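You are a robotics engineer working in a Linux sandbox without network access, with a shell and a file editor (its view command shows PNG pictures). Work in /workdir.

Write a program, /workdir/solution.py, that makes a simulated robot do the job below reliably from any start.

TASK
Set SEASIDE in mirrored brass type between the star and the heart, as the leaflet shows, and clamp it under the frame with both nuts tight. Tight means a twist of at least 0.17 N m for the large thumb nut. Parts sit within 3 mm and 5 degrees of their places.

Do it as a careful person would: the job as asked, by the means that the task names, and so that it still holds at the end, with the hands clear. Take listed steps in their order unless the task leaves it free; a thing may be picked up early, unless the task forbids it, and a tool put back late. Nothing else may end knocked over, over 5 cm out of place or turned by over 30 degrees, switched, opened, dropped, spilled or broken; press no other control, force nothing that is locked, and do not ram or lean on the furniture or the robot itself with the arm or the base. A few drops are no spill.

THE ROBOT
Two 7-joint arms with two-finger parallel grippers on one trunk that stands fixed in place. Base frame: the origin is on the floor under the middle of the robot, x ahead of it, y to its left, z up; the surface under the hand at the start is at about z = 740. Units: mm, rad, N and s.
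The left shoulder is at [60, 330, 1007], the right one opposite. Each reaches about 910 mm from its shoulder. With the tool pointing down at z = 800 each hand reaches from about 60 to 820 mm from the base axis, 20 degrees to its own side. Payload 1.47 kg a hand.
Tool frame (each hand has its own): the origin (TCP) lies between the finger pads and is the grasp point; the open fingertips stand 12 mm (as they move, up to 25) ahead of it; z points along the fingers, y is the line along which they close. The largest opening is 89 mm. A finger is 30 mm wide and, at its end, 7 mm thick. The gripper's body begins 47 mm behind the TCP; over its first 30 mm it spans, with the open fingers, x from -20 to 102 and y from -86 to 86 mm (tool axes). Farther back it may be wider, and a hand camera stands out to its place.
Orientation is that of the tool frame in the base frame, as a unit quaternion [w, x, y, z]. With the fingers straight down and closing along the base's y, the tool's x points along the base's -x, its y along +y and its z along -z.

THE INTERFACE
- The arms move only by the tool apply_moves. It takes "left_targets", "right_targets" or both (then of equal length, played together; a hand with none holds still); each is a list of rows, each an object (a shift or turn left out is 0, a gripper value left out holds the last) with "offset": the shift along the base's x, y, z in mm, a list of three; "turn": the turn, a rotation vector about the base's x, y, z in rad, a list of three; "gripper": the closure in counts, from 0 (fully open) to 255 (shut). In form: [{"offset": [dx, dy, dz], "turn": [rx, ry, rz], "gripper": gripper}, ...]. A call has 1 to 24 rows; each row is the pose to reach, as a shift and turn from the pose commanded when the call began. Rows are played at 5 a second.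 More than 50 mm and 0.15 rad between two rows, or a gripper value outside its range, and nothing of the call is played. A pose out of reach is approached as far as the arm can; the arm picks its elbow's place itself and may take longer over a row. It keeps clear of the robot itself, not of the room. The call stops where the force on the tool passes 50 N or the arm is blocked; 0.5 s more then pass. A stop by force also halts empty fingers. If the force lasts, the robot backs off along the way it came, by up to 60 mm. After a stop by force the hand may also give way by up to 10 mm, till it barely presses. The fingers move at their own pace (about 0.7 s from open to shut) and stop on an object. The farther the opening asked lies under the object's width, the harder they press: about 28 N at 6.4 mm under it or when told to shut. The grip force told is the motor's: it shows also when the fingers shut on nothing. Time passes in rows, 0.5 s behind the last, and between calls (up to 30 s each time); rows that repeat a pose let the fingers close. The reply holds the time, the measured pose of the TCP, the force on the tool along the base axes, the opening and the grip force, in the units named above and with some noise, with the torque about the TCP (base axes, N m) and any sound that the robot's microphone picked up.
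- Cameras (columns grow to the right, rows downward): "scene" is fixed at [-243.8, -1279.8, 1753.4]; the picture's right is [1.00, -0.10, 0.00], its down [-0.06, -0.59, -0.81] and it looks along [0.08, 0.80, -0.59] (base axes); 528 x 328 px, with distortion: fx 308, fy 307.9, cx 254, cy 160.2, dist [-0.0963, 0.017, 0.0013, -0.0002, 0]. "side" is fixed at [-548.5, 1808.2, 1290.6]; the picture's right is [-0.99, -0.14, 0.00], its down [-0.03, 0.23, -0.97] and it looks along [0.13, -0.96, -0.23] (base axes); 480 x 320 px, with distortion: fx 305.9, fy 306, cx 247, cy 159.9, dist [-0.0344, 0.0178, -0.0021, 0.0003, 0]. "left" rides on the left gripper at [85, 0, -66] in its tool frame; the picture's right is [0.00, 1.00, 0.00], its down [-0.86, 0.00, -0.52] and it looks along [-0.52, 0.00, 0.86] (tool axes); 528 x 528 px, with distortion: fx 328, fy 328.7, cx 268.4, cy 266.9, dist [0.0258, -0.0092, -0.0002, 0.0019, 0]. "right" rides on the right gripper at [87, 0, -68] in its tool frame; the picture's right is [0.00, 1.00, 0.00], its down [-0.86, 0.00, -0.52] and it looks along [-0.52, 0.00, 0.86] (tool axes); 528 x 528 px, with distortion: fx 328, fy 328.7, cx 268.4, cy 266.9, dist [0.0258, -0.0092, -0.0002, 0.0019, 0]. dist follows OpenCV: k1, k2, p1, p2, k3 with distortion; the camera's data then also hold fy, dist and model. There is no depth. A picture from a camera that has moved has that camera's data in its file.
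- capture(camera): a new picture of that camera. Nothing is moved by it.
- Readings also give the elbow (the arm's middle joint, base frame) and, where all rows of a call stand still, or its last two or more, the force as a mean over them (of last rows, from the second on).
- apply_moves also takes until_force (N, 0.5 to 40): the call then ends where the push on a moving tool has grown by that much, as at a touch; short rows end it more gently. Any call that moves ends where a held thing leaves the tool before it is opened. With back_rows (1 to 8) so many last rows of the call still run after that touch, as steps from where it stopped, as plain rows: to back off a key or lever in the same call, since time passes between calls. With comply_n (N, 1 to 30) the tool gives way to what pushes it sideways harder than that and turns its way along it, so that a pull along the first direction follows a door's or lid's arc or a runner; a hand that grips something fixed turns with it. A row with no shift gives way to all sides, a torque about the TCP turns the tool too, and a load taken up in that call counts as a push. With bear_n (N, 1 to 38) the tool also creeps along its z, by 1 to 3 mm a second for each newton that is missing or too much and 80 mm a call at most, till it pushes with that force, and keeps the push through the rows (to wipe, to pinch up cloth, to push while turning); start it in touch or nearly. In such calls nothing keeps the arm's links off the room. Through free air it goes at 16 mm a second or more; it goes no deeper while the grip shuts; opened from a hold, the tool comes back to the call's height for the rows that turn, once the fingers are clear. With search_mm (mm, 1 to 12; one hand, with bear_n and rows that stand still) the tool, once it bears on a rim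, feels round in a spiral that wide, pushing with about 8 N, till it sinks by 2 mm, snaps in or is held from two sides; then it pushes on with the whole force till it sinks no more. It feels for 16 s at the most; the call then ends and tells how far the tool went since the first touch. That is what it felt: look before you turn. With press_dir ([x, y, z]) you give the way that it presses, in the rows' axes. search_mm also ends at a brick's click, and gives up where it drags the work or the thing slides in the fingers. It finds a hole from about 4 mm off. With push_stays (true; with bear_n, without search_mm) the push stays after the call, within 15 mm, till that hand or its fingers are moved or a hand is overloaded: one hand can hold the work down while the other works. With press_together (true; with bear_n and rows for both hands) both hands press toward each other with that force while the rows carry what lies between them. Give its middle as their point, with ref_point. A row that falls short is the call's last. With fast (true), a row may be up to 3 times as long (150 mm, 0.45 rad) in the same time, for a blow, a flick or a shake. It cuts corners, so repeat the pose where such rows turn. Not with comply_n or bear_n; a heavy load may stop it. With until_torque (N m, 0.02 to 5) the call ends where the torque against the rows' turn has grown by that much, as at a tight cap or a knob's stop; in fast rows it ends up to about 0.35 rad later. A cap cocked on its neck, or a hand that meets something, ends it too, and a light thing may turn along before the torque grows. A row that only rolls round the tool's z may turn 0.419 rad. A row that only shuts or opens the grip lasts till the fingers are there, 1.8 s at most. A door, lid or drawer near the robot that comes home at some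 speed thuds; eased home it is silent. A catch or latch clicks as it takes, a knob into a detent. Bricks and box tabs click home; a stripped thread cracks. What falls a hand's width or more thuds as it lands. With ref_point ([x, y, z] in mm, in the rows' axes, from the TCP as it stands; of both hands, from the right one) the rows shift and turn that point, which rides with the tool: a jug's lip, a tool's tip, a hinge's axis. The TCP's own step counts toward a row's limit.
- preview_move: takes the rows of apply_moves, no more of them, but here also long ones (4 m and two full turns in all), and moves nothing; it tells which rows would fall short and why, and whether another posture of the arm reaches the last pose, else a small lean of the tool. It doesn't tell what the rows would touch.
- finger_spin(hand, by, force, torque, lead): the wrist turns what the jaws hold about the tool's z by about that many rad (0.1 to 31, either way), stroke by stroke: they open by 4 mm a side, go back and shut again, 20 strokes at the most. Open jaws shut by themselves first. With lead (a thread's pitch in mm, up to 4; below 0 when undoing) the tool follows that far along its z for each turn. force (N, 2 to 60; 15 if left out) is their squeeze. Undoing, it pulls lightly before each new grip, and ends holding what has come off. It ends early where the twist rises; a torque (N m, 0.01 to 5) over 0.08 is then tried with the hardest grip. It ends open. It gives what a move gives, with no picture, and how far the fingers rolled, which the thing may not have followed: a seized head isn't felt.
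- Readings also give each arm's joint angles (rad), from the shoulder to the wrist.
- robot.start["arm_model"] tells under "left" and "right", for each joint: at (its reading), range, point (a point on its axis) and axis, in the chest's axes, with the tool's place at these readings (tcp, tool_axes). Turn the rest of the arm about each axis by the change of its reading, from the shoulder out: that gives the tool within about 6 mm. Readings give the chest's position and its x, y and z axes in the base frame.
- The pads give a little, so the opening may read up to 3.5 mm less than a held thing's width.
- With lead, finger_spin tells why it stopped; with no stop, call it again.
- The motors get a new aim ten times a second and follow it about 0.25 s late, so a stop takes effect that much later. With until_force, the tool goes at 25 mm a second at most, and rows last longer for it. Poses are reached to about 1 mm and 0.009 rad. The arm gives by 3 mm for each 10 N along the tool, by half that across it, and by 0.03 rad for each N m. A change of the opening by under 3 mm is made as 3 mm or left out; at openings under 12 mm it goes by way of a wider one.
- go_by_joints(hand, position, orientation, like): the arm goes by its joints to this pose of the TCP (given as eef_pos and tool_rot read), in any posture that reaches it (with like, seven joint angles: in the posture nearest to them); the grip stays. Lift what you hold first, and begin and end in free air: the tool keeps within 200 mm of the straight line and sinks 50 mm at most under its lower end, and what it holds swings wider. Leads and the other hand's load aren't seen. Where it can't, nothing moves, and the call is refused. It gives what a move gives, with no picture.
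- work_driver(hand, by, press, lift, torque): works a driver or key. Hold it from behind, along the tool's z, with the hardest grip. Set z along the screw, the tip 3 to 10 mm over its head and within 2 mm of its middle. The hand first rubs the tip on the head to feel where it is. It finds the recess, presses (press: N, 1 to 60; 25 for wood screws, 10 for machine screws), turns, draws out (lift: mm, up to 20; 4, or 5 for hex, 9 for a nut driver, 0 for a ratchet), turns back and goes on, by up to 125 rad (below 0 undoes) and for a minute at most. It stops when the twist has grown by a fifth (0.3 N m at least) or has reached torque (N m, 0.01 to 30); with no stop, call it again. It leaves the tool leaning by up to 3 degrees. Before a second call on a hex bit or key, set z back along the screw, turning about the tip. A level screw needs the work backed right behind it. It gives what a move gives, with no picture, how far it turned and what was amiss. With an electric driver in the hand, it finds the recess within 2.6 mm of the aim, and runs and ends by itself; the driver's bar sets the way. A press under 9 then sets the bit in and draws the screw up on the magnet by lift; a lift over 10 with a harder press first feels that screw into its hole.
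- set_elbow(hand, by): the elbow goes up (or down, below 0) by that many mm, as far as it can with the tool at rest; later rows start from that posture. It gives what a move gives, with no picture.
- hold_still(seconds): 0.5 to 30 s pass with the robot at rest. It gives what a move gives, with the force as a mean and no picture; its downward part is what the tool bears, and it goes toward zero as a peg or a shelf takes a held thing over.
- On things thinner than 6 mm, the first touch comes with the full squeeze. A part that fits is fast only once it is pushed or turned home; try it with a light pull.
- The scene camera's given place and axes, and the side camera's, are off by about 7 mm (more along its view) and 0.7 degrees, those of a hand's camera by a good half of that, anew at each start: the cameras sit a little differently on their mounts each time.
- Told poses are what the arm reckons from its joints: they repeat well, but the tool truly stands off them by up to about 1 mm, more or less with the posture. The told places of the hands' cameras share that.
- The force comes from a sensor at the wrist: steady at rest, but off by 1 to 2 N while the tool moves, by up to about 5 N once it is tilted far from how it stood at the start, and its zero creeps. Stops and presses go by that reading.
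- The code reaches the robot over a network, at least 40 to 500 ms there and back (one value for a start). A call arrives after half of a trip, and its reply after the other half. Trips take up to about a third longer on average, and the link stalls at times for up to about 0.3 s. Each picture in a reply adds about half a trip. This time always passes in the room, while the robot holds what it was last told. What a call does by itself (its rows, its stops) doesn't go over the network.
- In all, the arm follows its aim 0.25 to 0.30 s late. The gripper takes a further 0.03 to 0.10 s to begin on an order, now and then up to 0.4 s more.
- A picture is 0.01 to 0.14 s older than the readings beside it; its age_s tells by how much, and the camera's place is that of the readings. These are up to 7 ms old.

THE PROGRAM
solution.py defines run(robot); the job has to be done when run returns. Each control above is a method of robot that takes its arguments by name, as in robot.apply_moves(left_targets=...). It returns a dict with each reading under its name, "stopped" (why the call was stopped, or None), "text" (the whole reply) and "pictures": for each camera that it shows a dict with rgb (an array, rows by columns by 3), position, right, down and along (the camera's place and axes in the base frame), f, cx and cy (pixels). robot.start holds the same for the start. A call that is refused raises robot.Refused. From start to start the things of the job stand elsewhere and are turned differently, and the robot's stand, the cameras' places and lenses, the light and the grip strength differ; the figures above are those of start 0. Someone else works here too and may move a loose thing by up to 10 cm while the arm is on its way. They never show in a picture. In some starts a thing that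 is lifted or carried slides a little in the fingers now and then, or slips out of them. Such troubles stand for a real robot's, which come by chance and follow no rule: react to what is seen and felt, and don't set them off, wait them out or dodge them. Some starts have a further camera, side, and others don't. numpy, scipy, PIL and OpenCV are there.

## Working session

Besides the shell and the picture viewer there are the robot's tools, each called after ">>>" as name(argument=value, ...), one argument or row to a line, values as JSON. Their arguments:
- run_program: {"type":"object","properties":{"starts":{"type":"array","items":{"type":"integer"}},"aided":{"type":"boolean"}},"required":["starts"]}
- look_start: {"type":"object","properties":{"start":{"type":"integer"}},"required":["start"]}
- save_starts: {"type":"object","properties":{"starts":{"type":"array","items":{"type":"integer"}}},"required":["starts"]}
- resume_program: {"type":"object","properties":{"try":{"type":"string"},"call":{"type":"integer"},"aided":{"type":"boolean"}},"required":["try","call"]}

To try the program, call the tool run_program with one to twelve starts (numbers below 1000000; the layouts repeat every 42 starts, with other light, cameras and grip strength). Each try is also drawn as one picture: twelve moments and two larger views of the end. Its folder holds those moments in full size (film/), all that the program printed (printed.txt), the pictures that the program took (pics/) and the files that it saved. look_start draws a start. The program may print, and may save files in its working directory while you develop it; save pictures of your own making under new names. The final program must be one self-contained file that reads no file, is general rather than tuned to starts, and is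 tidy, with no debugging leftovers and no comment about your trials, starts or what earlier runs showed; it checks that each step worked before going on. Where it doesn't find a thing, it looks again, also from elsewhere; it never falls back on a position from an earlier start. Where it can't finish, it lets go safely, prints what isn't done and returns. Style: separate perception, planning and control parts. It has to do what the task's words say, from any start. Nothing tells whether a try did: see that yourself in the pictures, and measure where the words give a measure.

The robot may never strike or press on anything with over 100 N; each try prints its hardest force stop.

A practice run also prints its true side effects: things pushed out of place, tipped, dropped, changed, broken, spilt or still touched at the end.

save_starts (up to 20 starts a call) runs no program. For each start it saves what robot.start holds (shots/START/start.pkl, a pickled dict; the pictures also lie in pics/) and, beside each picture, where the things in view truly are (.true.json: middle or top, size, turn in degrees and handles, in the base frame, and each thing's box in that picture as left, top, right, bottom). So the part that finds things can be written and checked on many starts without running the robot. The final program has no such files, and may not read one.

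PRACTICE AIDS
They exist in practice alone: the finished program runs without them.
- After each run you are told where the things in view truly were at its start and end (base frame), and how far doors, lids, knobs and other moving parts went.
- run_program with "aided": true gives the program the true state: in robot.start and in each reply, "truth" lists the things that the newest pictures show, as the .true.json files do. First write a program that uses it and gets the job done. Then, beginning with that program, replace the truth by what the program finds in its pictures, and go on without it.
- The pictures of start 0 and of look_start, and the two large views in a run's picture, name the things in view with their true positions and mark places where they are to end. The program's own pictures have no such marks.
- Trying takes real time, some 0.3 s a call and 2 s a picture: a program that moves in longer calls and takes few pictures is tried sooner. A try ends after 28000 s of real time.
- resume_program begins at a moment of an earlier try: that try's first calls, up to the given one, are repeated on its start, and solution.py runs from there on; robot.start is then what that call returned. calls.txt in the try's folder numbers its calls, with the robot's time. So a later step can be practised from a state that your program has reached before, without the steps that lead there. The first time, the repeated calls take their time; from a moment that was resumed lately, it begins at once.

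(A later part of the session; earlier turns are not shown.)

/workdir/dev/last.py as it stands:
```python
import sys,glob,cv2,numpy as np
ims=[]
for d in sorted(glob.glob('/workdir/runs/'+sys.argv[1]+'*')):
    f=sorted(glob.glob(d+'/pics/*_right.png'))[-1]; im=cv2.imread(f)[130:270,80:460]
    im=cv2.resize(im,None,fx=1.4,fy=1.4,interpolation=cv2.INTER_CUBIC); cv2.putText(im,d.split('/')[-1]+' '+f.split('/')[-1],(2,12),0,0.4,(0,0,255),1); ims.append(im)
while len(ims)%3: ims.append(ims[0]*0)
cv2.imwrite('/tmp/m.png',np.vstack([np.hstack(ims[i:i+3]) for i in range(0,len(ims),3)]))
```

```bash
cd /workdir/dev; cat src/i_job.py
```

```text
# ======================================================================================
# The job
# ======================================================================================

ATTEMPTS = 7
STROKE_ANGLE = 4.8      # the turn that the wrist gives a nut at one go
FINISHING_STROKES = 3
SNUG_TORQUE = 0.11
TIGHT_TORQUE = 0.175
SETBACKS = (Setback, ValueError, cv2.error)     # the last two come of a picture that nothing can be fitted to


class Job:
    def __init__(self, robot):
        self.left, self.right = Arm(robot, 'left'), Arm(robot, 'right')
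        self.bench = Bench()
        self.holder_astray = False
        self.retrying = False
        self.steps = [('survey the table', 'survey'),
                      ('bring the holder within reach', 'place_holder'),
                      ('find the front of the holder', 'find_front'),
                      *((f'set type {place + 1} ({glyph})', 'set_type', place) for place, glyph in enumerate(ROW)),
                      ('lay the frame', 'lay_frame'),
                      ('put on the first nut', 'put_nut', -1),
                      ('put on the second nut', 'put_nut', 1),
                      ('screw down the second nut', 'tighten', 1),
                      ('screw down the first nut', 'tighten', -1),
                      ('tighten the second nut again', 'tighten', 1),
                      ('check the finished work', 'check_work'),
                      ('take the hands away', 'withdraw')]

    # ---- Looking for things ----

    def park(self, arm):
        sign = arm.kinematics.sign
        rest = shift(350, sign * 480, 1000) @ attitude(sign * 0.9)
        if apart(arm.aim, rest) > 10:
            arm.travel(rest)

    def make_room_for(self, arm):
        self.park(self.right if arm is self.left else self.left)

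    def scan(self, arm, near, z):
        """Pictures of the arm's side of the table, beginning with those that show the place near."""
        self.make_room_for(arm)
        sign, ahead = arm.kinematics.sign, 0.6 * (z - TABLE_Z) - 50
        first = np.array([np.clip(near[0] - ahead, 280, 540), near[1]])
        spots = [np.array([x, sign * y]) for x in (290, 410, 530, 650) for y in (-130, 0, 130, 260, 390)]
        for x, y in [first, *sorted(spots, key=lambda spot: norm(spot - first))]:
            poses = [shift(x, y, z) @ attitude(sign * yaw, -0.16) for yaw in (0, 0.3, 0.6, 0.9)]
            reachable = [pose for pose in poses if arm.kinematics.reaches(pose)]
            if reachable:
                arm.travel(reachable[0])
                arm.open(OPEN)
                yield arm.look()

    def search(self, arm, near, z, find, what):
        for view in self.scan(arm, near, z):
            found = find(view)
            if found is not None:
                return found
        raise Setback(f'{what} is not to be seen')

    def survey(self):
        bench = self.bench
        for arm, y, note_parts in ((self.right, -310, bench.note_nuts), (self.left, 270, bench.note_types)):
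            views = []
            for view in self.scan(arm, (640, y), 1030):
                views.append(view)
                if len(views) >= 2 and calibrate(views) > 0.85:
                    break
            else:
                raise Setback(f'the {arm.side} camera does not show the fingers')
            for view in views:
                note_parts(view)
                if arm is self.right and bench.frame is None:
                    bench.frame = find_frame(view)
        self.known_frame()
        self.known_types(ROW[0])
        bench.note_area()
        note('survey', bench.frame, bench.nuts, len(bench.types))

    def known(self, arm, wanted, what):
        """What is known of the wanted loose parts, after a search if need be."""
        def find(view):
            self.note_parts(view)
            if not wanted() and self.bench.holder is not None:
                self.gather(arm, view)
            return wanted() or None
        return wanted() or self.search(arm, arm.focus[:2, 3], 980, find, what)

    def known_types(self, glyph):
        return self.known(self.left, lambda: [t for t in self.bench.types if t.glyph == glyph], f'the {glyph} type')

    def known_nuts(self):
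        return self.known(self.right, lambda: self.bench.nuts, 'a nut')

    def known_frame(self):
        if self.bench.frame is None:
            self.bench.frame = self.search(self.right, self.right.focus[:2, 3], 1080, find_frame, 'the frame')
        return self.bench.frame

    def find_holder_again(self, arm):
        last = self.bench.holder
        holder = self.search(arm, last[:2, 3], 1020, find_holder, 'the holder')
        self.bench.holder = holder if abs(wrap(yaw_of(holder) - yaw_of(last))) < pi / 2 else holder @ turn(z=pi)

    def read_row(self, view, filled=len(ROW)):
        seated = self.bench.note_row(view, filled)
        if seated is None:
            self.holder_astray = True
            raise Setback('the holder is not where it was')
        return seated

    def look_at_row(self, arm, place, tool=None):
        """Looks down on this place of the row, from the height and the side of the tool."""
        point = placed(pocket(self.bench.holder, place), (0, 0, TYPE_HEIGHT))
        arm.move(looking_at(point, arm.aim if tool is None else tool, arm.camera))
        return arm.look()

    def go_over_row(self, arm, place):
        self.make_room_for(arm)
        arm.travel(at_height(pocket(self.bench.holder, place), SAFE_Z) @ attitude(0))

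    # ---- Taking and carrying ----

    def chosen(self, grips, arm, goals):
        grip = best_grip(grips, arm, self.bench, goals)
        if grip is None:
            raise Setback('no grip has room and is within reach')
        note('chosen', grip.part, grip.hold, grip.opening, grip.cost)
        return grip

    def approach(self, arm, plan, renew, viewpoint):
        """Hovers over a part till a fresh look leaves the planned grip as it was."""
        self.make_room_for(arm)
        last = None
        for _ in range(7):
            grip = plan()
            if grip is None:
                raise Setback('no grip has room and is within reach')
            note('plan', grip.part, grip.hold, grip.opening, grip.cost)
            if last and are_near(last.tool, grip.tool, 12, 0.2):
                return grip
            arm.focus = grip.tool
            arm.travel(arm.reachable([viewpoint(grip), grip.hover]))
            arm.open(grip.opening)
            renew(arm.look())
            last = grip
        raise Setback('the part does not stay in one place')

    def take(self, arm, grip):
        """Grips the part and gives the tool's pose in the part's frame."""
        try:
            return arm.take(grip)
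        except Setback:
            self.bench.failed_grips.append(grip.tool)
            raise

    def lift(self, arm, grip):
        self.bench.forget(grip.part)
        hold = self.take(arm, grip)
        arm.rise(CARRY_Z + hold[2, 3])
        return hold

    def let_go(self):
        self.left.let_go()
        self.right.let_go()

    # ---- Parts that have fallen ----

    def note_parts(self, view):
        self.bench.note_types(view)
        self.bench.note_nuts(view)

    def look_down_on(self, arm, point):
        """A close picture of this place, and the stray part that it shows there, if any.

        Brass that gleams in the view from above is looked at from the sides.
        """
        sign = arm.kinematics.sign
        above = arm.reachable(looking_at(point, shift(z=SAFE_Z + 20) @ attitude(sign * yaw, lean), arm.camera)
                              for lean in (0, -0.3) for yaw in (0, 0.5, -0.5, 1))
        arm.travel(above)
        arm.open(OPEN)
        for aside in (0, 55, -55):
            arm.move(above @ shift(y=aside))
            view = arm.look()
            self.note_parts(view)
            strays = [stray for stray in self.bench.strays(view) if norm(stray[:2] - point[:2]) < 50]
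            if strays or any(apart(part, shift(*point)) < 20 for part in self.bench.loose_parts()):
                break
        return view, min(strays, key=lambda stray: norm(stray - point), default=None)

    def gather(self, arm, view):
        """Takes any stray part that this picture shows to the bare table, and stands it up there."""
        bench = self.bench
        self.note_parts(view)
        for point in bench.strays(view):
            close, point = self.look_down_on(arm, point)
            if point is None:
                continue
            grips = grabbing_grips(point, floor_under(close, shift(*point), 26))
            grip = self.chosen(grips, arm, [free_spot(bench, arm)])
            arm.travel(grip.hover)
            hold = self.take(arm, grip)
            arm.rise(SAFE_Z)
            arm.put_down(grip.goal @ hold)
            self.stand_up(arm, grip.goal)

    def stand_up(self, arm, spot):
        shape = TYPE_SHAPE if arm is self.left else NUT_SHAPE
        for _ in range(5):
            above, point = self.look_down_on(arm, placed(spot, (0, 0, 15)))
            if point is None:
                return
            arm.move(arm.aim @ shift(x=80))
            under, tilt = fit_resting([above, arm.look()], shape, point)
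            if not tilt:
                return
            spot = free_spot(self.bench, arm)
            grip = self.chosen(righting_grips(under, tilt, shape), arm, [spot])
            arm.travel(grip.hover)
            hold = self.take(arm, grip)
            tipped = spot @ shift(z=12) @ turn(y=-min(tilt, STEEPEST_LEAN)) @ shift(z=-12) @ hold
            arm.rise(CARRY_Z + 20)
            arm.move(at_height(spot @ hold, CARRY_Z + 20))
            arm.move(at_height(tipped, CARRY_Z + 20), angle_step=0.1)
            arm.lower(tipped[2, 3], force=4, slow=14, beyond=4)
            arm.open(grip.opening)
            arm.rise(SAFE_Z)
            arm.move(at_height(spot @ hold, SAFE_Z))
        raise Setback('a fallen part does not stand up')

    def tidy_up(self, arm):
        """After a setback: looks for fallen parts where the hand last held one, and on the holder."""
        for near in (arm.focus, self.bench.holder):
            self.gather(arm, next(self.scan(arm, near[:2, 3], 980)))

    # ---- The holder ----

    def place_holder(self):
        """Slides the holder to where both hands reach all of it from straight above."""
        bench = self.bench
        goals = [level(WORK_X, 0, TABLE_Z, yaw) for yaw in (pi / 2, -pi / 2)]
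        bench.holder = self.search(self.left, (620, bench.gap), 1100, find_holder, 'the holder')
        for _ in range(3):
            if apart(bench.holder, goals[0]) < 40 and abs(wrap(yaw_of(bench.holder) - pi / 2, pi)) < radians(10):
                return
            self.slide_holder(goals)
            self.find_holder_again(self.left)
            note('work', bench.holder)
        raise Setback('the holder does not come to the work place')

    def slide_holder(self, goals):
        """Draws the holder out of the gap between the boards, turns it and slides it to the work place."""
        bench, gap = self.bench, self.bench.gap

        def plan(arm):
            drawn_out = level(WORK_X, gap, TABLE_Z, yaw_of(bench.holder))
            grips = [grip for grip in holder_grips(bench.holder)
                     if arm.kinematics.slides(grip.tool, drawn_out @ grip.hold)]
            return best_grip(grips, arm, bench, goals)

        def renew(view):
            holder, share, _ = fit_holder(view, bench.holder)
            note('holder', holder, share)
            if share < 0.7:
                raise Setback('the holder is not where it was')
            bench.holder = holder

        arm = min((self.left, self.right), key=lambda arm: getattr(plan(arm), 'cost', np.inf))
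        grip = self.approach(arm, lambda: plan(arm), renew, lambda grip: grip.hover)
        self.take(arm, grip)
        arm.load = None
        for pose in (level(WORK_X, gap, TABLE_Z, yaw_of(grip.part)), shift(y=gap) @ grip.goal, grip.goal):
            arm.move(pose @ grip.hold, step=12, angle_step=0.06)
        bench.holder = grip.goal
        arm.open(grip.opening)
        arm.rise(SAFE_Z)

    def find_front(self):
        arm, bench = self.left, self.bench
        for distance in (50, 100):
            for holder in sorted((bench.holder, bench.holder @ turn(z=pi)), key=lambda pose: -pose[0, 1]):
                arm.travel(holder @ shift(0, -distance, 160) @ attitude(pi / 2, -0.2))
                if shows_label(arm.look(), holder):
                    bench.holder = holder
                    return
        raise Setback('the FRONT label is not to be seen')

    # ---- The types ----

    def plan_type(self, place):
        arm, bench = self.left, self.bench
        types = self.known_types(ROW[place])
        spots = [free_spot(bench, arm) @ turn(z=k * pi / 2) for k in range(4)]
        return (best_grip([grip for t in types for grip in setting_grips(t)], arm, bench, [pocket(bench.holder, place)])
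                or best_grip([grip for t in types for grip in fetching_grips(t)], arm, bench, spots))

    def pick_type(self, place):
        """Lifts a type for this place, after fetching it nearer if need be.  Gives the hold."""
        arm, bench = self.left, self.bench
        for _ in range(3):
            grip = self.approach(arm, lambda: self.plan_type(place), bench.note_types,
                                 lambda grip: grip.viewpoint(TYPE_HEIGHT, arm.camera))
            hold = self.lift(arm, grip)
            if bench.on_holder(grip.goal):
                return hold
            arm.put_down(grip.goal @ hold)
            bench.types.append(Type(ROW[place], grip.goal, 1.0))
        raise Setback('the type cannot be gripped in the right way')

    def type_sits(self, place):
        sits = place in self.read_row(self.look_at_row(self.left, place), place + 1)
        self.bench.filled = place + sits
        return sits

    def set_type(self, place):
        arm, bench = self.left, self.bench
        if self.retrying:
            self.go_over_row(arm, place)
            if self.type_sits(place):
                return
            self.tidy_up(arm)
        hold = self.pick_type(place)
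        view = self.look_at_row(arm, place - 0.5, at_height(pocket(bench.holder, place), CARRY_Z) @ hold)
        tag('inhand', ROW[place], hold)
        if place - 1 not in {-1, *self.read_row(view, place)}:
            self.holder_astray = True
            raise Setback('the row is not where it was')
        if not arm.insert(pocket(bench.holder, place) @ hold, slack=4.2, play=0.6):
            raise Setback('the type does not go into its pocket')
        arm.open(30)
        arm.rise(SAFE_Z)
        if not self.type_sits(place):
            raise Setback('the type does not sit in its pocket')

    # ---- The frame ----

    def plan_frame(self):
        seat = self.bench.holder @ shift(z=FRAME_SEAT_Z)
        return best_grip(frame_grips(self.known_frame()), self.right, self.bench, [seat, seat @ turn(z=pi)])

    @staticmethod
    def frame_hold(view, hold, lengthwise=False):
        """The tool's pose in the held frame's frame, as this view shows it."""
        frame, share, _ = fit_held_frame(view, view.tool @ inv(hold), lengthwise)
        tag('inframe', hold)
        note('held frame', inv(view.tool @ inv(hold)) @ frame, share, ends_seen(_))
        if share < 0.6:
            raise Setback('the frame has turned in the fingers')
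        return inv(frame) @ view.tool

    def draw_frame_off(self):
        """Slides a frame that has fallen against the holder out onto the table."""
        arm, bench = self.right, self.bench
        first, last = hooking_way(bench.holder, bench.frame, arm.kinematics)
        arm.focus, bench.frame = last, None
        self.make_room_for(arm)
        arm.travel(at_height(first, SAFE_Z))
        arm.open(HOOK_OPENING)
        arm.lower(first[2, 3], force=3, slow=25)
        arm.rub(last, force=6)
        arm.rise(SAFE_Z)

    def lay_frame(self):
        arm, bench = self.right, self.bench
        if self.plan_frame() is None and bench.by_holder(bench.frame):
            self.draw_frame_off()

        def renew(view):
            seen = find_frame(view)
            if seen is None or tilt_of(bench.frame) < radians(3) or apart(seen, bench.frame) > 35:
                bench.frame = seen

        grip = self.approach(arm, self.plan_frame, renew, lambda grip: at_height(grip.tool, 990))
        bench.frame = None
        hold = self.lift(arm, grip)
        if tilt_of(grip.part):
            arm.move(level(*grip.part[:2, 3], CARRY_Z + 5, yaw_of(grip.part)) @ hold, angle_step=0.05)
        hold = self.frame_hold(arm.look(), hold, lengthwise=True)
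        on_holder = inv(bench.holder) @ grip.goal
        for _ in range(3):
            for z in (CARRY_Z, TABLE_Z + STUD_Z + 4):
                arm.move(at_height(bench.holder @ on_holder, z) @ hold, step=25)
                view = arm.look()
                hold = self.frame_hold(view, hold)
                self.read_row(view)
                note('off', inv(bench.holder @ on_holder) @ view.tool @ inv(hold))
            seat = bench.holder @ on_holder
            if arm.insert(seat @ hold, slack=11, play=1.2, force=4, slow=26):
                arm.open(grip.opening)
                view = arm.look()
                tag('seat', seat)
                if frame_sits(view, seat):
                    bench.framed = True
                    arm.rise(SAFE_Z)
                    return
                arm.shut_on(grip.width)
                arm.load = grip
            arm.rise(CARRY_Z + hold[2, 3])
            hold = self.frame_hold(arm.look(), hold)
        raise Setback('the frame does not go down over the types')

    # ---- The nuts ----

    def nut_seat(self, end):
        return level(*placed(self.bench.holder, (end * STUD_X, 0, NUT_SEAT_Z)), -pi / 2)

    def plan_nut(self, end):
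        return best_grip([grip for nut in self.known_nuts() for grip in nut_grips(nut)],
                         self.right, self.bench, [self.nut_seat(end)])

    def look_at_stud(self, end):
        """Looks down on this end of the row, from which the stud's place follows.  Tells whether it has a nut."""
        view = self.look_at_row(self.right, (len(ROW) - 1) / 2 + 4.65 * end)
        self.read_row(view)
        tag('stud', self.nut_seat(end))
        has_nut = shows_nut(view, self.nut_seat(end) @ shift(z=3))
        (self.bench.screwed.add if has_nut else self.bench.screwed.discard)(end)
        return has_nut

    def go_over_stud(self, end):
        arm = self.right
        self.make_room_for(arm)
        arm.travel(at_height(self.nut_seat(end) @ NUT_HOLD, SAFE_Z))
        arm.open(NUT_OPENING)
        return self.look_at_stud(end)

    def put_nut(self, end):
        arm, bench = self.right, self.bench
        if self.retrying:
            if self.go_over_stud(end):
                return
            self.tidy_up(arm)
        grip = self.approach(arm, lambda: self.plan_nut(end), bench.note_nuts,
                             lambda grip: grip.viewpoint(NUT_HEIGHT, arm.camera))
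        hold = self.lift(arm, grip)
        over_stud = self.nut_seat(end) @ shift(z=NUT_HEIGHT + THREAD_TURNS * THREAD_PITCH + 4) @ hold
        arm.rise(over_stud[2, 3])
        arm.move(over_stud)
        self.look_at_stud(end)
        thread = self.nut_seat(end) @ shift(z=THREAD_TURNS * THREAD_PITCH)
        if not arm.insert(thread @ hold, slack=4.5, play=0.7, force=7, slow=14):
            raise Setback('the nut does not go on its stud')
        arm.open(NUT_OPENING)
        arm.rise(SAFE_Z)
        if not self.look_at_stud(end):
            raise Setback('the nut does not stay on its stud')

    def make_tight(self, z):
        """Turns a snug nut as far as the slipping fingers take it.  Tells whether it then resists as a tight one."""
        arm = self.right
        for _ in range(FINISHING_STROKES):
            arm.roll_to(-1.5, z)
            arm.stroke(1.8, 0.05)
        return arm.stroke(0.9, 0.05, until_torque=TIGHT_TORQUE)

    def tighten(self, end):
        """Runs a nut down stroke by stroke and makes it tight."""
        arm = self.right
        if not self.go_over_stud(end):
            self.put_nut(end)
        seat = self.nut_seat(end)
        z = (seat @ NUT_HOLD)[2, 3]
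        sink = STROKE_ANGLE / (2 * pi) * THREAD_PITCH
        arm.move(at_height(seat @ NUT_HOLD, SAFE_Z))
        if arm.lower(z + sink, force=5) > 2.5:
            raise Setback('the fingers met something on the way down')
        for _ in range(round(1.7 * THREAD_TURNS * THREAD_PITCH / sink)):
            arm.roll_to(-STROKE_ANGLE / 2, z + sink)
            if arm.stroke(STROKE_ANGLE, 0.4, sink, until_torque=SNUG_TORQUE) and self.make_tight(z):
                note('tight', _)
                break
        else:
            raise Setback('the nut does not get tight')
        view = arm.look()
        rise = nut_rise(view, level(*view.tool[:2, 3], seat[2, 3]))
        note('seated', rise)
        arm.rise(SAFE_Z)
        if rise > 2.5:
            raise Setback('the nut is stuck above the frame')

    def check_work(self):
        arm, bench = self.right, self.bench
        away = 0 if bench.holder[0, 1] > 0 else pi
        arm.travel(bench.holder @ turn(z=away) @ shift(0, 0, 210) @ attitude(-pi / 2))
        arm.open(OPEN)
        view = arm.look()
        if len(self.read_row(view)) < len(ROW):
            raise Setback('not every type is seen in its place')
        if not all(shows_nut(view, self.nut_seat(end)) for end in (-1, 1)):
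            raise Setback('not both nuts are seen on their studs')

    def withdraw(self):
        self.park(self.left)
        self.park(self.right)

    # ---- Running the steps ----

    def attempt(self, words, step, *arguments):
        for count in range(1, ATTEMPTS + 1):
            tag('snapshot', self)
            self.retrying = count > 1
            try:
                self.let_go()
                if self.holder_astray:
                    self.place_holder()
                    self.find_front()
                    self.holder_astray = False
                return getattr(self, step)(*arguments)
            except SETBACKS as setback:
                note('SETBACK', step, arguments, setback, '' if type(setback) is Setback else 'Error: ' + _tb.format_exc())
                if count == ATTEMPTS:
                    raise
                print(f'Trying again to {words}, because {setback}.')

    def work(self):
        while self.steps:
            self.attempt(*self.steps[0])
            self.steps.pop(0)
        note('finished')

    def give_up(self):
        """Puts down what the hands hold and takes them away."""
        self.holder_astray = False
        with suppress(*SETBACKS):
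            self.attempt(*self.steps[-1])


def run(robot):
    job = Job(robot)
    try:
        job.work()
        print('SEASIDE is set and clamped.')
    except SETBACKS as setback:
        job.give_up()
        print(f'Stopped, because {setback}.')
        print('Not done:', '; '.join(step[0] for step in job.steps))
```

```bash
cd /workdir; sed -i "s#f=sorted(glob.glob(d+'/pics/\*_right.png'))\[-1\]#f=sorted(glob.glob(d+'/pics/*_right.png'),key=lambda s:int(s.split('/')[-1].split('_')[0]))[-1]#" dev/last.py; python3 dev/last.py 044; ls runs/044_start337/pics | grep png | sort -n | tr '\n' ' '; head -c 1500 runs/044_start337/calls.txt
```

```text
000_left.png 000_right.png 000_scene.png 000_side.png 005_right.png 008_right.png 013_left.png 017_left.png 021_left.png 027_right.png 045_left.png 048_left.png 054_left.png 063_left.png 072_left.png 076_left.png 085_left.png 093_left.png 097_left.png 105_left.png 114_left.png 117_left.png 125_left.png 133_left.png 136_left.png 145_left.png 153_left.png 156_left.png 164_left.png 172_left.png 175_left.png 183_left.png 191_left.png 194_left.png 197_left.png 205_left.png 215_left.png 218_left.png 226_left.png 234_left.png 239_right.png 248_right.png 252_right.png 255_right.png 290_right.png 293_right.png 296_right.png 331_right.png 334_right.png 337_right.png 372_right.png 381_right.png 385_right.png 393_right.png 397_right.png 400_right.png 434_right.png 437_right.png 440_right.png 475_right.png 478_right.png 481_right.png 515_right.png 524_right.png 528_right.png 536_right.png 539_right.png 542_right.png 576_right.png 579_right.png 583_right.png 617_right.png 620_right.png 623_right.png 657_right.png 665_right.png 669_right.png 677_right.png 681_right.png 684_right.png 717_right.png 721_right.png 724_right.png 757_right.png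 761_right.png 764_right.png 797_right.png 806_right.png 810_right.png 818_right.png 821_right.png 824_right.png 858_right.png 861_right.png 864_right.png 898_right.png 901_right.png 904_right.png 938_right.png 946_right.png 950_right.png 958_right.png 961_right.png 964_right.png 982_right.png 987_right.png 996_right.png 1003_right.png 1006_right.png 1015_right.png 1022_right.png 1027_right.png 1082_right.png 1087_right.png 1143_right.png 1148_right.png 1174_right.png 1179_right.png 1 2.3 s go_by_joints
2 4.4 s go_by_joints
3 5.7 s hold_still
4 6.0 s capture
5 7.4 s go_by_joints
6 8.7 s hold_still
7 9.1 s capture
8 13.1 s go_by_joints
9 14.9 s go_by_joints
10 16.2 s hold_still
11 16.5 s capture
12 18.1 s go_by_joints
13 19.4 s hold_still
14 19.7 s capture
15 23.2 s go_by_joints
16 24.4 s hold_still
17 24.8 s capture
18 28.1 s go_by_joints
19 30.9 s go_by_joints
20 32.1 s apply_moves
21 33.5 s hold_still
22 33.8 s capture
23 35.2 s apply_moves
24 40.0 s apply_moves
25 41.4 s apply_moves
26 45.5 s apply_moves
27 50.2 s apply_moves
28 51.7 s apply_moves
29 54.1 s apply_moves
30 55.8 s apply_moves
31 58.4 s apply_moves
32 61.7 s go_by_joints
33 64.5 s go_by_joints
34 65.9 s hold_still
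35 66.2 s capture
36 68.2 s go_by_joints
37 69.5 s hold_still
38 69.8 s capture
39 75.6 s go_by_joints
40 77.0 s apply_moves
41 78.3 s hold_still
42 78.6 s capture
43 80.8 s apply_moves
44 84.8 s apply_moves
45 86.1 s apply_moves
46 87.5 s apply_moves
47 89.5 s apply_moves
48 90.8 s hold_still
49 91.0 s capture
50 92.9 s apply_moves
51 96.1 s apply_moves
52 97.7 s apply_moves
53 99.2 s apply_moves
54 100.5 s apply_moves
55 101.8 s hold_still
56 102.1 s capture
57 104.9 s go_by_joints
58 106.3 s hold_still
59 106.6 s capture
60 108.8 s apply_moves
61 113.6 s apply_moves
62 114.8 s apply_moves
63 116.2 s apply_moves
64 119.0 s apply_moves
65 120.3 s hold_still
66 120.6 s capture
67 122.4 s apply_moves
68 126.0 s apply_moves
69 127.2 s apply_moves
70 128.8 s apply_moves
71 130.0 s
```

View /tmp/m.png

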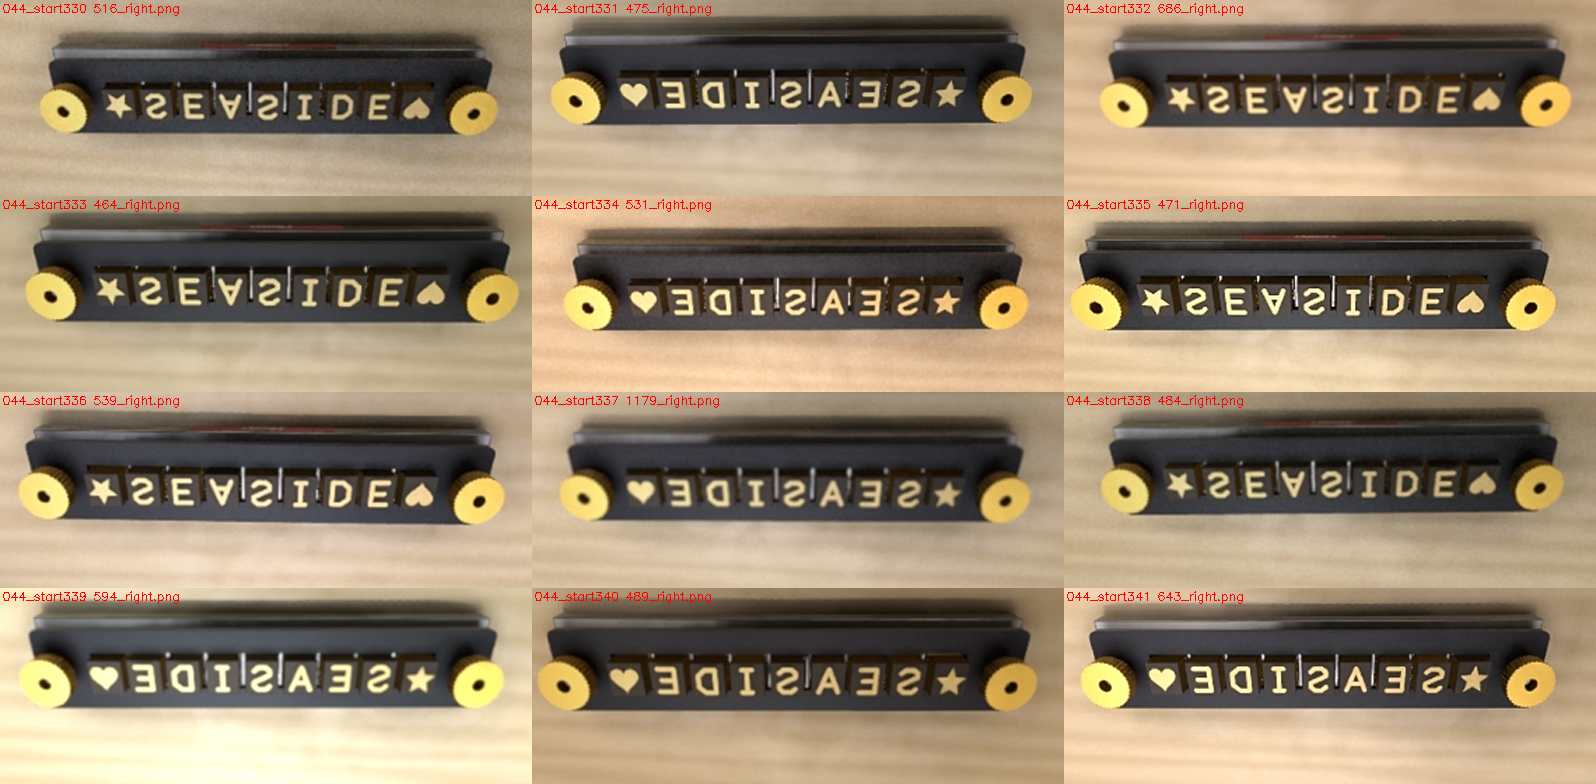

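```bash
cd /workdir/dev; cat build.sh; cat resume.sh; cat tr.sh; cat lib.py; ./build.sh; grep -n "def fit_held_frame" -A48 src/e_things.py; grep -n "def ends_seen" -B2 -A14 src/*.py *.py
```

```text
#!/bin/bash
# build.sh [extra.py] : development build;  build.sh final : the deliverable
cd /workdir/dev
if [ "$1" = final ]; then cat src/*.py | grep -vE '^\s*(note|tag)\(' > ../solution.py; else cat src/*.py $1 rec.py > ../solution.py; fi
python3 -m py_compile ../solution.py && wc -l ../solution.py; rm -rf ../__pycache__
#!/bin/bash
# resume.sh RUNDIRPREFIX CALL [extra.py] : dev build that restores the snapshot at that call
cd /workdir/dev
python3 - "$1" "$2" <<'P'
import sys,glob,pickle,base64,zlib
d=sorted(glob.glob('/workdir/runs/'+sys.argv[1]+'*'))[0]; n=int(sys.argv[2]); S=pickle.load(open(d+'/snap.pkl','rb'))
b=base64.b64encode(zlib.compress(pickle.dumps(S[n]))).decode()
open('/tmp/resume_extra.py','w').write(f'''
def restored(robot):
    import base64,zlib,pickle
    _N[0]={n}
    return _des(pickle.loads(zlib.decompress(base64.b64decode("{b}"))),robot)
def dev_run(robot):
    restored(robot).work()
''')
print(d)
P
[ -n "$3" ] && cat $3 >> /tmp/resume_extra.py
./build.sh /tmp/resume_extra.py
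#!/bin/bash
# tr.sh RUN FROM TO : notes and truth changes (add m for moves too)
d=$(ls -d /workdir/runs/$1* | head -1)
awk -v a=$2 -v b=$3 -v m=$4 '$2>=a && $2<=b && ($1!="." || m=="m") && $3!="snapshot" && $3!="pockets" && $3!="row"' $d/trace.txt | sed 's/apply_moves/am/; s/go_by_joints/gj/; s/-0\.0/0/g; s/\.0\b//g; s/letter //g' | cut -c1-${W:-190}
import glob,pickle,time,sys
for f in sorted(glob.glob('/workdir/dev/src/*.py')): exec(compile(open(f).read(),f,'exec'))
np.set_printoptions(precision=2,suppress=True,linewidth=200)
def toolpose(st,h):
    T=shift(*st[h+'_eef_pos']); q=st[h+'_tool_rot']; T[:3,:3]=Rotation.from_quat([*q[1:],q[0]]).as_matrix(); return T
def gname(n): return n.split()[1].upper() if n.startswith('letter') else n.split()[0]
def mont(ims,cols,out='/tmp/m.png'):
    h=max(i.shape[0] for i in ims); w=max(i.shape[1] for i in ims); rows=(len(ims)+cols-1)//cols
    M=np.zeros((rows*h,cols*w,3),np.uint8)
    for k,i in enumerate(ims):
        if i.ndim==2: i=np.dstack([i]*3)
        M[k//cols*h:k//cols*h+i.shape[0],k%cols*w:k%cols*w+i.shape[1]]=np.clip(i,0,255)
    cv2.imwrite(out,M[...,::-1])
def label(im,t,y=12):
    im=np.ascontiguousarray(np.clip(im,0,255).astype(np.uint8)); cv2.putText(im,t,(2,y),0,0.4,(255,0,0),1); return im
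from scipy.optimize import least_squares
def rundir(run): return sorted(glob.glob(f'/workdir/runs/{run}*'))[0]
def snaps(run): return pickle.load(open(rundir(run)+'/snap.pkl','rb'))
def load(run,base=None):
    """base: the run whose calibration is used (for resumed runs)"""
    L=pickle.load(open(rundir(run)+'/log.pkl','rb')); V={}; st=L[0]['reply']; cal={'left':[],'right':[]}
    if base: C={v.side:v.camera for v in load(base).values()}
    else: C={h:Camera(st['pictures'][h],toolpose(st,h)) for h in cal}
    for e in L[1:]:
        r=e['reply']
        if e['name']!='capture': st=r; continue
        for h,p in r['pictures'].items():
            v=View(p,C[h],toolpose(st,h),st[h+'_gripper_width']); V[e['n']]=v; v.tags=e.get('tags',[]); v.truth=r.get('truth'); v.n=e['n']; v.side=h
            if v.opening>88.3 and len(cal[h])<2: cal[h].append(v)
    for h in cal:
        if cal[h] and not base: calibrate(cal[h])
    return V
def P(T): 
    return None if T is None else '<%.2f %.2f %.2f|%.2f %.2f %.2f>'%(*T[:3,3],*np.degrees(Rotation.from_matrix(T[:3,:3]).as_euler('xyz')))
def overlay(v,pts,box,k=3,img=None,col=(255,0,0)):
    x0,y0,x1,y1=box; im=cv2.resize((v.rgb if img is None else img)[y0:y1,x0:x1],None,fx=k,fy=k,interpolation=cv2.INTER_CUBIC); im=np.ascontiguousarray(np.clip(im,0,255).astype(np.uint8))
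    if im.ndim==2: im=np.ascontiguousarray(np.dstack([im]*3))
    for u in v.pixels(pts).reshape(-1,2): cv2.circle(im,(int(round((u[0]-x0+.5)*k-.5)),int(round((u[1]-y0+.5)*k-.5))),0,col,-1)
    return im
NOTES=[]
def note(*a): NOTES.append(a)
def tag(*a): pass
class FakeRobot:
    Refused=RuntimeError
def des(o,robot=None):
    if isinstance(o,tuple) and len(o) and isinstance(o[0],str) and o[0]=='@robot': return robot
    if isinstance(o,tuple) and len(o) and isinstance(o[0],str) and o[0]=='@obj':
        x=object.__new__(globals()[o[1]]); vars(x).update(des(o[2],robot)); return x
    if isinstance(o,dict): return {k:des(v,robot) for k,v in o.items()}
    if isinstance(o,(list,tuple,set)): return type(o)(des(v,robot) for v in o)
    return o
def job_at(run,n):
    S=snaps(run); return des(S[min(S,key=lambda k:abs(k-n))])
2024 ../solution.py
167:def fit_held_frame(view, pose, lengthwise=False):
168-    """As fit_part, for a close view.  Its place along its length needs a plain ground behind the window."""
169-    def clearest(sides, steps):
170-        edges = outline(view, pose, sides)
171-        return max((pose @ step for step in steps),
172-                   key=lambda pose: edges.contrast(view, view.grey, inv(pose) @ view.pose))
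173-
174-    pose = clearest(FRAME_SIDES[:1], [shift(z=z) for z in np.arange(-8, 8.1)])
175-    pose, share, edges = fit_part(view, view.grey, pose, FRAME_SIDES[:1], (0, 1, 5, 0.01, 0.04, 0.01), 12)
176-    if lengthwise and share:
177-        pose = clearest(FRAME_SIDES[2:], [shift(x) for x in np.arange(-10, 10.1, 0.25)])
178-        return fit_part(view, view.grey, pose, FRAME_SIDES, (3, 1, 1, 0.01, 0.01, 0.01), 5)
179-    return pose, share, edges
180-
181-
182-def frame_sits(view, seat):
183-    """Whether a close view shows the frame down at its seat, with both of its ends."""
184-    frame, share, _ = fit_held_frame(view, seat)
185-    ends = placed(inv(seat) @ frame, [(-STUD_X, 0, 0), (STUD_X, 0, 0)])
186-    note('ends', ends, share)
187-    return share > 0.5 and ends[:, 2].max() < 7
188-
189-
190-def find_frame(view):
191-    """The frame, as well as its shadow lets it be made out.
192-
193-    It is taken to lie level on its rests unless another pose, as after a fall, fits clearly better.
194-    """
195-    surround = cv2.morphologyEx(cv2.blur(view.grey, (5, 5)), cv2.MORPH_CLOSE, np.ones((121, 121), np.uint8))
196-    darkness = np.clip((0.55 - view.grey / (surround + 1)) / 0.1, -1, 1)
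197-    score, pose = find_bar(view, darkness, BOARD_Z + 12, FRAME_SIZE, FRAME_WINDOW)
198-    if score < 0.5:
199-        return None
200-    image = np.log(view.grey + 5)
201-    fallen = flat = fit_part(view, image, pose @ shift(z=-FRAME_HEIGHT), FRAME_SIDES, (5, 5, 2, 0, 0, 0.03), 6)
202-    for reach in (8, 4, 4):
203-        fallen = fit_part(view, image, fallen[0], FRAME_SIDES, (5, 5, 5, 0.1, 0.1, 0.05), reach)
204-    has_fallen = fallen[1] > max(0.9, flat[1] + 0.12) and ends_seen(fallen[2]) == 2
205-    pose, share, edges = fallen if has_fallen and view.pixel_size(pose[:3, 3]) < 1.35 else flat
206-    whole = view.shows(placed(pose, box(FRAME_SIZE[0] + 12, FRAME_SIZE[1], 0, FRAME_HEIGHT))).all()
207-    note('frame', pose, score, flat[1], fallen[1], ends_seen(edges), whole)
208-    return pose if whole and score + share > 1.2 and ends_seen(edges) == 2 else None
209-
210-
211-def ring(radius, lighter):
212-    angle = np.linspace(0, 2 * pi, 36, endpoint=False)
213-    out = np.c_[np.cos(angle), np.sin(angle), np.zeros(36)]
214-    return Edges(radius * out, out[:, [1, 0, 2]] * (-1, 1, 0), lighter * out)
215-
src/e_things.py-55-
src/e_things.py-56-
src/e_things.py:57:def ends_seen(edges):
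src/e_things.py-58-    """How many of a bar's two ends are among these edge points."""
src/e_things.py-59-    across = np.abs(edges.lighter[:, 0]) > 0.5
src/e_things.py-60-    return sum(np.sum(across & (end * edges.points[:, 0] > 0)) >= 6 for end in (-1, 1))
src/e_things.py-61-
src/e_things.py-62-
src/e_things.py-63-# The holder's polished flanks mirror the table, so its grey ends at their upper edges.
src/e_things.py-64-HOLDER_SIDES = [(1, 119, [(26, POCKET_Z), (18, RIM_Z)]),
src/e_things.py-65-                (0, 16, [(126, POCKET_Z), (124, RIM_Z)])]
src/e_things.py-66-FRAME_SIDES = [(1, 118, [(22, 0), (22, FRAME_HEIGHT)]),
src/e_things.py-67-               (0, 16, [(125, 0), (125, FRAME_HEIGHT)]),
src/e_things.py-68-               (0, 7, [(-FRAME_WINDOW[0] / 2, 0), (-FRAME_WINDOW[0] / 2, FRAME_HEIGHT)])]
src/e_things.py-69-
src/e_things.py-70-
src/e_things.py-71-def greyness(view):
```

```bash
cd /workdir/dev; cat src/b_parts.py src/c_camera.py
```

```text
# ======================================================================================
# The parts.  Each has its origin in the middle of its underside.
# ======================================================================================

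TABLE_Z = 740.0
BOARD_Z = 747.3
WORK_X = 400.0      # the holder is worked on at this distance, straight ahead of the robot

ROW = ('heart', 'E', 'D', 'I', 'S', 'A', 'E', 'S', 'star')   # left to right, seen from FRONT
HALF_TURN_GLYPHS = ('S', 'I')
TYPE_HEIGHT = 24.7
TYPE_FACE_Z = 22.95
TYPE_FOOT_Z = 7.0
TYPE_BODY = 18.0
TYPE_FOOT = 26.0

HOLDER_SIZE = (252.0, 52.0)
RIM_SIZE = (248.0, 36.0)
POCKET_PITCH = 21.2
POCKET_Z = 13.3
RIM_Z = 20.0
STUD_X = 112.0
STUD_Z = 40.0

FRAME_SIZE = (250.0, 44.0)
FRAME_WINDOW = (189.0, 20.0)
FRAME_HEIGHT = 6.0
FRAME_SEAT_Z = POCKET_Z + TYPE_FOOT_Z

NUT_WIDTH = 25.0
NUT_BORE = 6.0
NUT_HEIGHT = 21.0
NUT_SHANK = (14.0, 12.0)    # width and height
NUT_SEAT_Z = FRAME_SEAT_Z + FRAME_HEIGHT
THREAD_PITCH = 1.0
THREAD_TURNS = 6

STROKE = 1.23
LETTERS = {
    'S': [[(-4.2, 4.2), (-2, 6), (2, 6), (4.2, 4.2), (4.2, 2), (-4.2, -2), (-4.2, -4.2),
           (-2, -6), (2, -6), (4.2, -4.2)]],
    'E': [[(-4.1, 6), (4.1, 6), (4.1, -6), (-4.1, -6)], [(4.1, 0), (-2.5, 0)]],
    'F': [[(-4.1, 6), (4.1, 6), (4.1, -6)], [(4.1, 0), (-2.5, 0)]],
    'I': [[(-2.56, 6), (2.56, 6)], [(0, 6), (0, -6)], [(-2.56, -6), (2.56, -6)]],
    'T': [[(-5, 6), (5, 6)], [(0, 6), (0, -6)]],
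    'A': [[(-5, -6), (0, 6), (5, -6)], [(-3, -2.24), (3, -2.24)]],
    'D': [[(4.4, 6), (4.4, -6), (-0.8, -6), (-4.4, -3), (-4.4, 3), (-0.8, 6), (4.4, 6)]],
    'R': [[(4.2, -6), (4.2, 6), (-1.9, 6), (-4.2, 4.1), (-4.2, 1.9), (-1.9, 0), (4.2, 0)],
          [(-0.4, 0), (-4.2, -6)]],
}
GLYPHS = (*LETTERS, 'star', 'heart')
STAR_MIDDLE = -0.64


def ornament_outline(glyph):
    if glyph == 'star':
        t = np.arange(10) * pi / 5
        radius = np.tile([7.92, 3.64], 5)
        return np.c_[radius * np.sin(t), radius * np.cos(t) + STAR_MIDDLE]
    t = np.linspace(0, 2 * pi, 40, endpoint=False)
    rise = 13 * np.cos(t) - 5 * np.cos(2 * t) - 2 * np.cos(3 * t) - np.cos(4 * t)
    return np.c_[7.15 * np.sin(t) ** 3, 0.438 * rise + 0.92]


def pocket(holder, place):
    return holder @ shift((place - (len(ROW) - 1) / 2) * POCKET_PITCH, 0, POCKET_Z)


@dataclass
class Type:
    glyph: str
    pose: np.ndarray
    score: float


def box(length, width, low, high):
    return np.array([(x * length / 2, y * width / 2, z) for x in (-1, 1) for y in (-1, 1) for z in (low, high)])


def cylinder(width, low, high):
    angles = np.linspace(0, 2 * pi, 20, endpoint=False)
    return np.array([(width / 2 * np.cos(a), width / 2 * np.sin(a), z) for a in angles for z in (low, high)])


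@dataclass
class Shape:
    """A small brass part, as convex pieces."""
    pieces: list
    width: float
    rests: list         # the ways it can come to rest: its tilt toward x, and its turn about its own axis
    dark_face: np.ndarray = None

    def resting(self, tilt, spin):
        """Its pose at such a rest on the plane z = 0, with its middle over the origin."""
        pose = turn(y=tilt) @ turn(z=spin)
        corners = placed(pose, np.vstack(self.pieces))
        low, high = corners.min(0), corners.max(0)
        return shift(*-(low + high)[:2] / 2, -low[2]) @ pose


TYPE_SHAPE = Shape([box(TYPE_BODY, TYPE_BODY, 0, TYPE_FACE_Z), box(TYPE_BODY, TYPE_FOOT, 0, TYPE_FOOT_Z)], TYPE_BODY,
                   radians([(0, 0), (90, 0), (104, 90), (180, 90)]), box(TYPE_BODY, TYPE_BODY, *[TYPE_FACE_Z] * 2))
NUT_SHAPE = Shape([cylinder(NUT_WIDTH, NUT_SHANK[1], NUT_HEIGHT), cylinder(NUT_SHANK[0], 0, NUT_SHANK[1])], NUT_WIDTH,
                  radians([(0, 0), (65, 0), (90, 0), (180, 0)]))


OPEN = 89.0


def fingertip(opening):
    """How far the fingertips stand ahead of the TCP at this opening."""
    return np.sqrt(55 ** 2 - (opening / 2 - 8.985) ** 2) - 30.54


# ======================================================================================
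# Perception: cameras
# ======================================================================================

class Camera:
    """A hand camera: its pose on the tool, and how warm and yellow the wooden table looks to it."""

    def __init__(self, picture, tool):
        pose = shift(*picture['position'])
        axes = np.column_stack([picture['right'], picture['down'], picture['along']])
        pose[:3, :3] = Rotation.from_matrix(axes).as_matrix()
        self.mount = self.told_mount = inv(tool) @ pose
        self.wood_warmth = self.wood_yellowness = None


class View:
    """One picture, with the means to go between its pixels and the base frame."""

    def __init__(self, picture, camera, tool, opening):
        self.camera = camera
        self.tool = tool
        self.opening = opening
        self.rgb = picture['rgb'].astype(np.float32)
        self.grey = self.rgb.mean(-1)
        self.warmth = (self.rgb[..., 0] - self.rgb[..., 2]) / (3 * self.grey + 10)
        self.yellowness = (self.rgb[..., 1] - self.rgb[..., 2]) / (3 * self.grey + 10)
        self.focal = np.array([picture['f'], picture.get('fy', picture['f'])])
        self.centre = np.array([picture['cx'], picture['cy']])
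        self.distortion = np.array(picture.get('dist', np.zeros(5)), float)

    @property
    def pose(self):
        return self.tool @ self.camera.mount

    def pixels(self, points, pose=None):
        seen = placed(inv(self.pose if pose is None else pose), points)
        depth = np.maximum(seen[..., 2], 1e-3)
        x, y = (np.clip(seen[..., i] / depth, -1.5, 1.5) for i in (0, 1))
        r = x * x + y * y
        k1, k2, p1, p2, k3 = self.distortion
        gain = 1 + r * (k1 + r * (k2 + r * k3))
        bent = np.stack([x * gain + 2 * p1 * x * y + p2 * (r + 2 * x * x),
                         y * gain + 2 * p2 * x * y + p1 * (r + 2 * y * y)], -1)
        return bent * self.focal + self.centre

    def sample(self, image, points, pose=None):
        at = self.pixels(points, pose).astype(np.float32)
        return cv2.remap(image, at[..., 0], at[..., 1], cv2.INTER_LINEAR, borderMode=cv2.BORDER_REPLICATE)

    def pixel_size(self, point):
        return norm(self.pose[:3, 3] - point, axis=-1) / self.focal[0]

    @cached_property
    def clear(self):
        """One where the picture shows the room, zero at its border and on the fingers."""
        mask = np.zeros(self.grey.shape, np.float32)
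        mask[3:-3, 3:-3] = 1
        inner, tip = self.opening / 2 - 0.7, fingertip(self.opening) + 1.2
        for side in (-1, 1):
            corners = [(x, side * y, z) for x in (-17.5, 17.5)
                       for y, z in ((inner, tip), (inner + 10, tip), (inner, -58), (inner + 32, -58))]
            at = self.pixels(corners, self.camera.mount)
            cv2.fillConvexPoly(mask, cv2.convexHull(at.astype(np.int32)), 0)
        mask[490:] = 0
        return mask

    def silhouette(self, pieces):
        """The pixels that these convex sets of points cover."""
        mask = np.zeros(self.grey.shape, np.uint8)
        for points in pieces:
            cv2.fillConvexPoly(mask, cv2.convexHull(np.int32(8 * self.pixels(points))), 1, shift=3)
        return mask > 0

    def shows(self, points):
        at = np.clip(np.round(self.pixels(points)).astype(int), 0, np.array(self.grey.shape[::-1]) - 1)
        return self.clear[at[..., 1], at[..., 0]] > 0


@dataclass
class Edges:
    """Points on a part's edges, with the way each edge runs and the side that is lighter."""
    points: np.ndarray
    along: np.ndarray
    lighter: np.ndarray

    @classmethod
    def of(cls, segments, step):
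        """From straight edges, each given as (start, end, way to the lighter side)."""
        rows = []
        for start, end, lighter in np.array(segments, float):
            length = norm(end - start)
            rows += [(point, (end - start) / length, lighter)
                     for point in np.linspace(start, end, max(2, int(length / step) + 1))]
        return cls(*np.array(rows).swapaxes(0, 1))

    def __add__(self, other):
        return Edges(*(np.vstack(pair) for pair in zip(vars(self).values(), vars(other).values())))

    def only(self, chosen):
        return Edges(self.points[chosen], self.along[chosen], self.lighter[chosen])

    def contrast(self, view, image, camera_pose):
        light, dark = view.sample(image, [self.points + side * self.lighter for side in (0.6, -0.6)], camera_pose)
        return np.mean((light - dark) / (light + dark + 20))

    def seek(self, view, image, camera_pose, reach):
        """Searches the image across each edge.  Gives pixels, normals and step heights."""
        at = view.pixels(self.points, camera_pose)
        along = view.pixels(self.points + 0.2 * self.along, camera_pose) - at
        along /= norm(along, axis=1, keepdims=True) + 1e-9
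        normal = along[:, ::-1] * (-1, 1)
        lighter = view.pixels(self.points + 0.2 * self.lighter, camera_pose) - at
        normal *= np.where((normal * lighter).sum(1) < 0, -1, 1)[:, None]
        steps = np.arange(-reach - 1.5, reach + 1.51, 0.25)
        profile = 0
        for side in (-1, 0, 1):
            line = (at + side * along)[:, None] + steps[:, None] * normal[:, None]
            line = line.astype(np.float32)
            profile = profile + cv2.remap(image, line[..., 0], line[..., 1], cv2.INTER_CUBIC) / 3
        rise = profile[:, 6:] - profile[:, :-6]
        best = rise[:, 3:-3].argmax(1) + 3
        before, peak, after = (rise[np.arange(len(best)), best + k] for k in (-2, 0, 2))
        fine = 0.5 * np.clip(0.5 * (before - after) / np.minimum(before - 2 * peak + after, -1e-6), -1, 1)
        return at + (steps[best + 3] + fine)[:, None] * normal, normal, peak

    def fit(self, view, image, camera_pose, count, reaches):
        """Adjusts so many values, of about unit spread, till the edges lie on steps in the image.

        camera_pose gives the camera's pose in the edges' frame for such values.  Returns the
        values, and for each point whether it found its edge.
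        """
        values = np.zeros(count + 1)    # the last one is how far blur moves all the edges
        for reach in reaches:
            found, normal, height = self.seek(view, image, camera_pose(values[:-1]), reach)
            strong = height > 0.25 * np.percentile(height, 75)

            def misfit(trial):
                at = view.pixels(self.points, camera_pose(trial[:-1]))
                return ((at - found) * normal).sum(1) + 0.4 * np.tanh(trial[-1] / 2)

            for tolerance in reach * np.array([1, 0.5, 0.3, 0.2, 0.2]):
                error = misfit(values)
                slopes = np.array([misfit(values + step) - error for step in 0.01 * np.eye(count + 1)]) / 0.01
                weighted = slopes * strong / (1 + (error / tolerance) ** 2) * 400 / len(error)
                values -= np.linalg.solve(weighted @ slopes.T + np.eye(count + 1), weighted @ error + values)
        return values[:-1], strong & (np.abs(misfit(values)) < 1.0)


FINGER_OUTLINE = [((11, 43.42, 8.95), (-11, 43.42, 8.95), (0, 0, 1)),
                  ((-12.12, 43.42, 7), (-12.12, 43.42, -18), (-1, 0, 0)),
                  ((16, 51.33, 7), (16, 51.33, -1), (0, 1, 0)),
                  ((16, 47.7, 9.61), (16, 50.5, 9.61), (0, 0, 1)),
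                  ((12, 55.22, -4), (12, 55.32, -18), (0, 1, 0))]


def calibrate(views):
    """Finds the camera's true place from the outline of the open fingers in its pictures.

    Returns the share of that outline that was found.
    """
    view = views[-1]
    camera = view.camera
    mount = camera.told_mount
    lightest = np.max([cv2.GaussianBlur(v.grey, (0, 0), 0.5) for v in views], 0)
    edges = Edges.of([*FINGER_OUTLINE, *(np.array(FINGER_OUTLINE) * (1, -1, 1))], 0.8)
    spread = np.array([3, 3, 6, 0.006, 0.006, 0.006])
    steps = [shift(x, y, z) for x in np.arange(-5, 5.1) for y in np.arange(-6, 6.1) for z in np.arange(-18, 18.1, 2)]
    start = max(steps, key=lambda step: edges.contrast(view, lightest, mount @ step))
    values, found = edges.fit(view, lightest, lambda v: mount @ start @ nudge(v * spread), 6, (6, 3, 2))
    camera.mount = mount @ start @ nudge(values * spread)
    table = views[0].grey[:200] > np.percentile(views[0].grey[:200], 60)
    camera.wood_warmth = np.median(views[0].warmth[:200][table])
    camera.wood_yellowness = np.median(views[0].yellowness[:200][table])
    return found.mean()


def top_view(view, image, z, step):
    """What a picture shows of the work area in the plane at z, zero where it shows nothing."""
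    points = placed(shift(530, 0, z), sheet(720, 1400, step))
    shown = view.shows(points)
    return points, view.sample(image, points) * shown, shown
```

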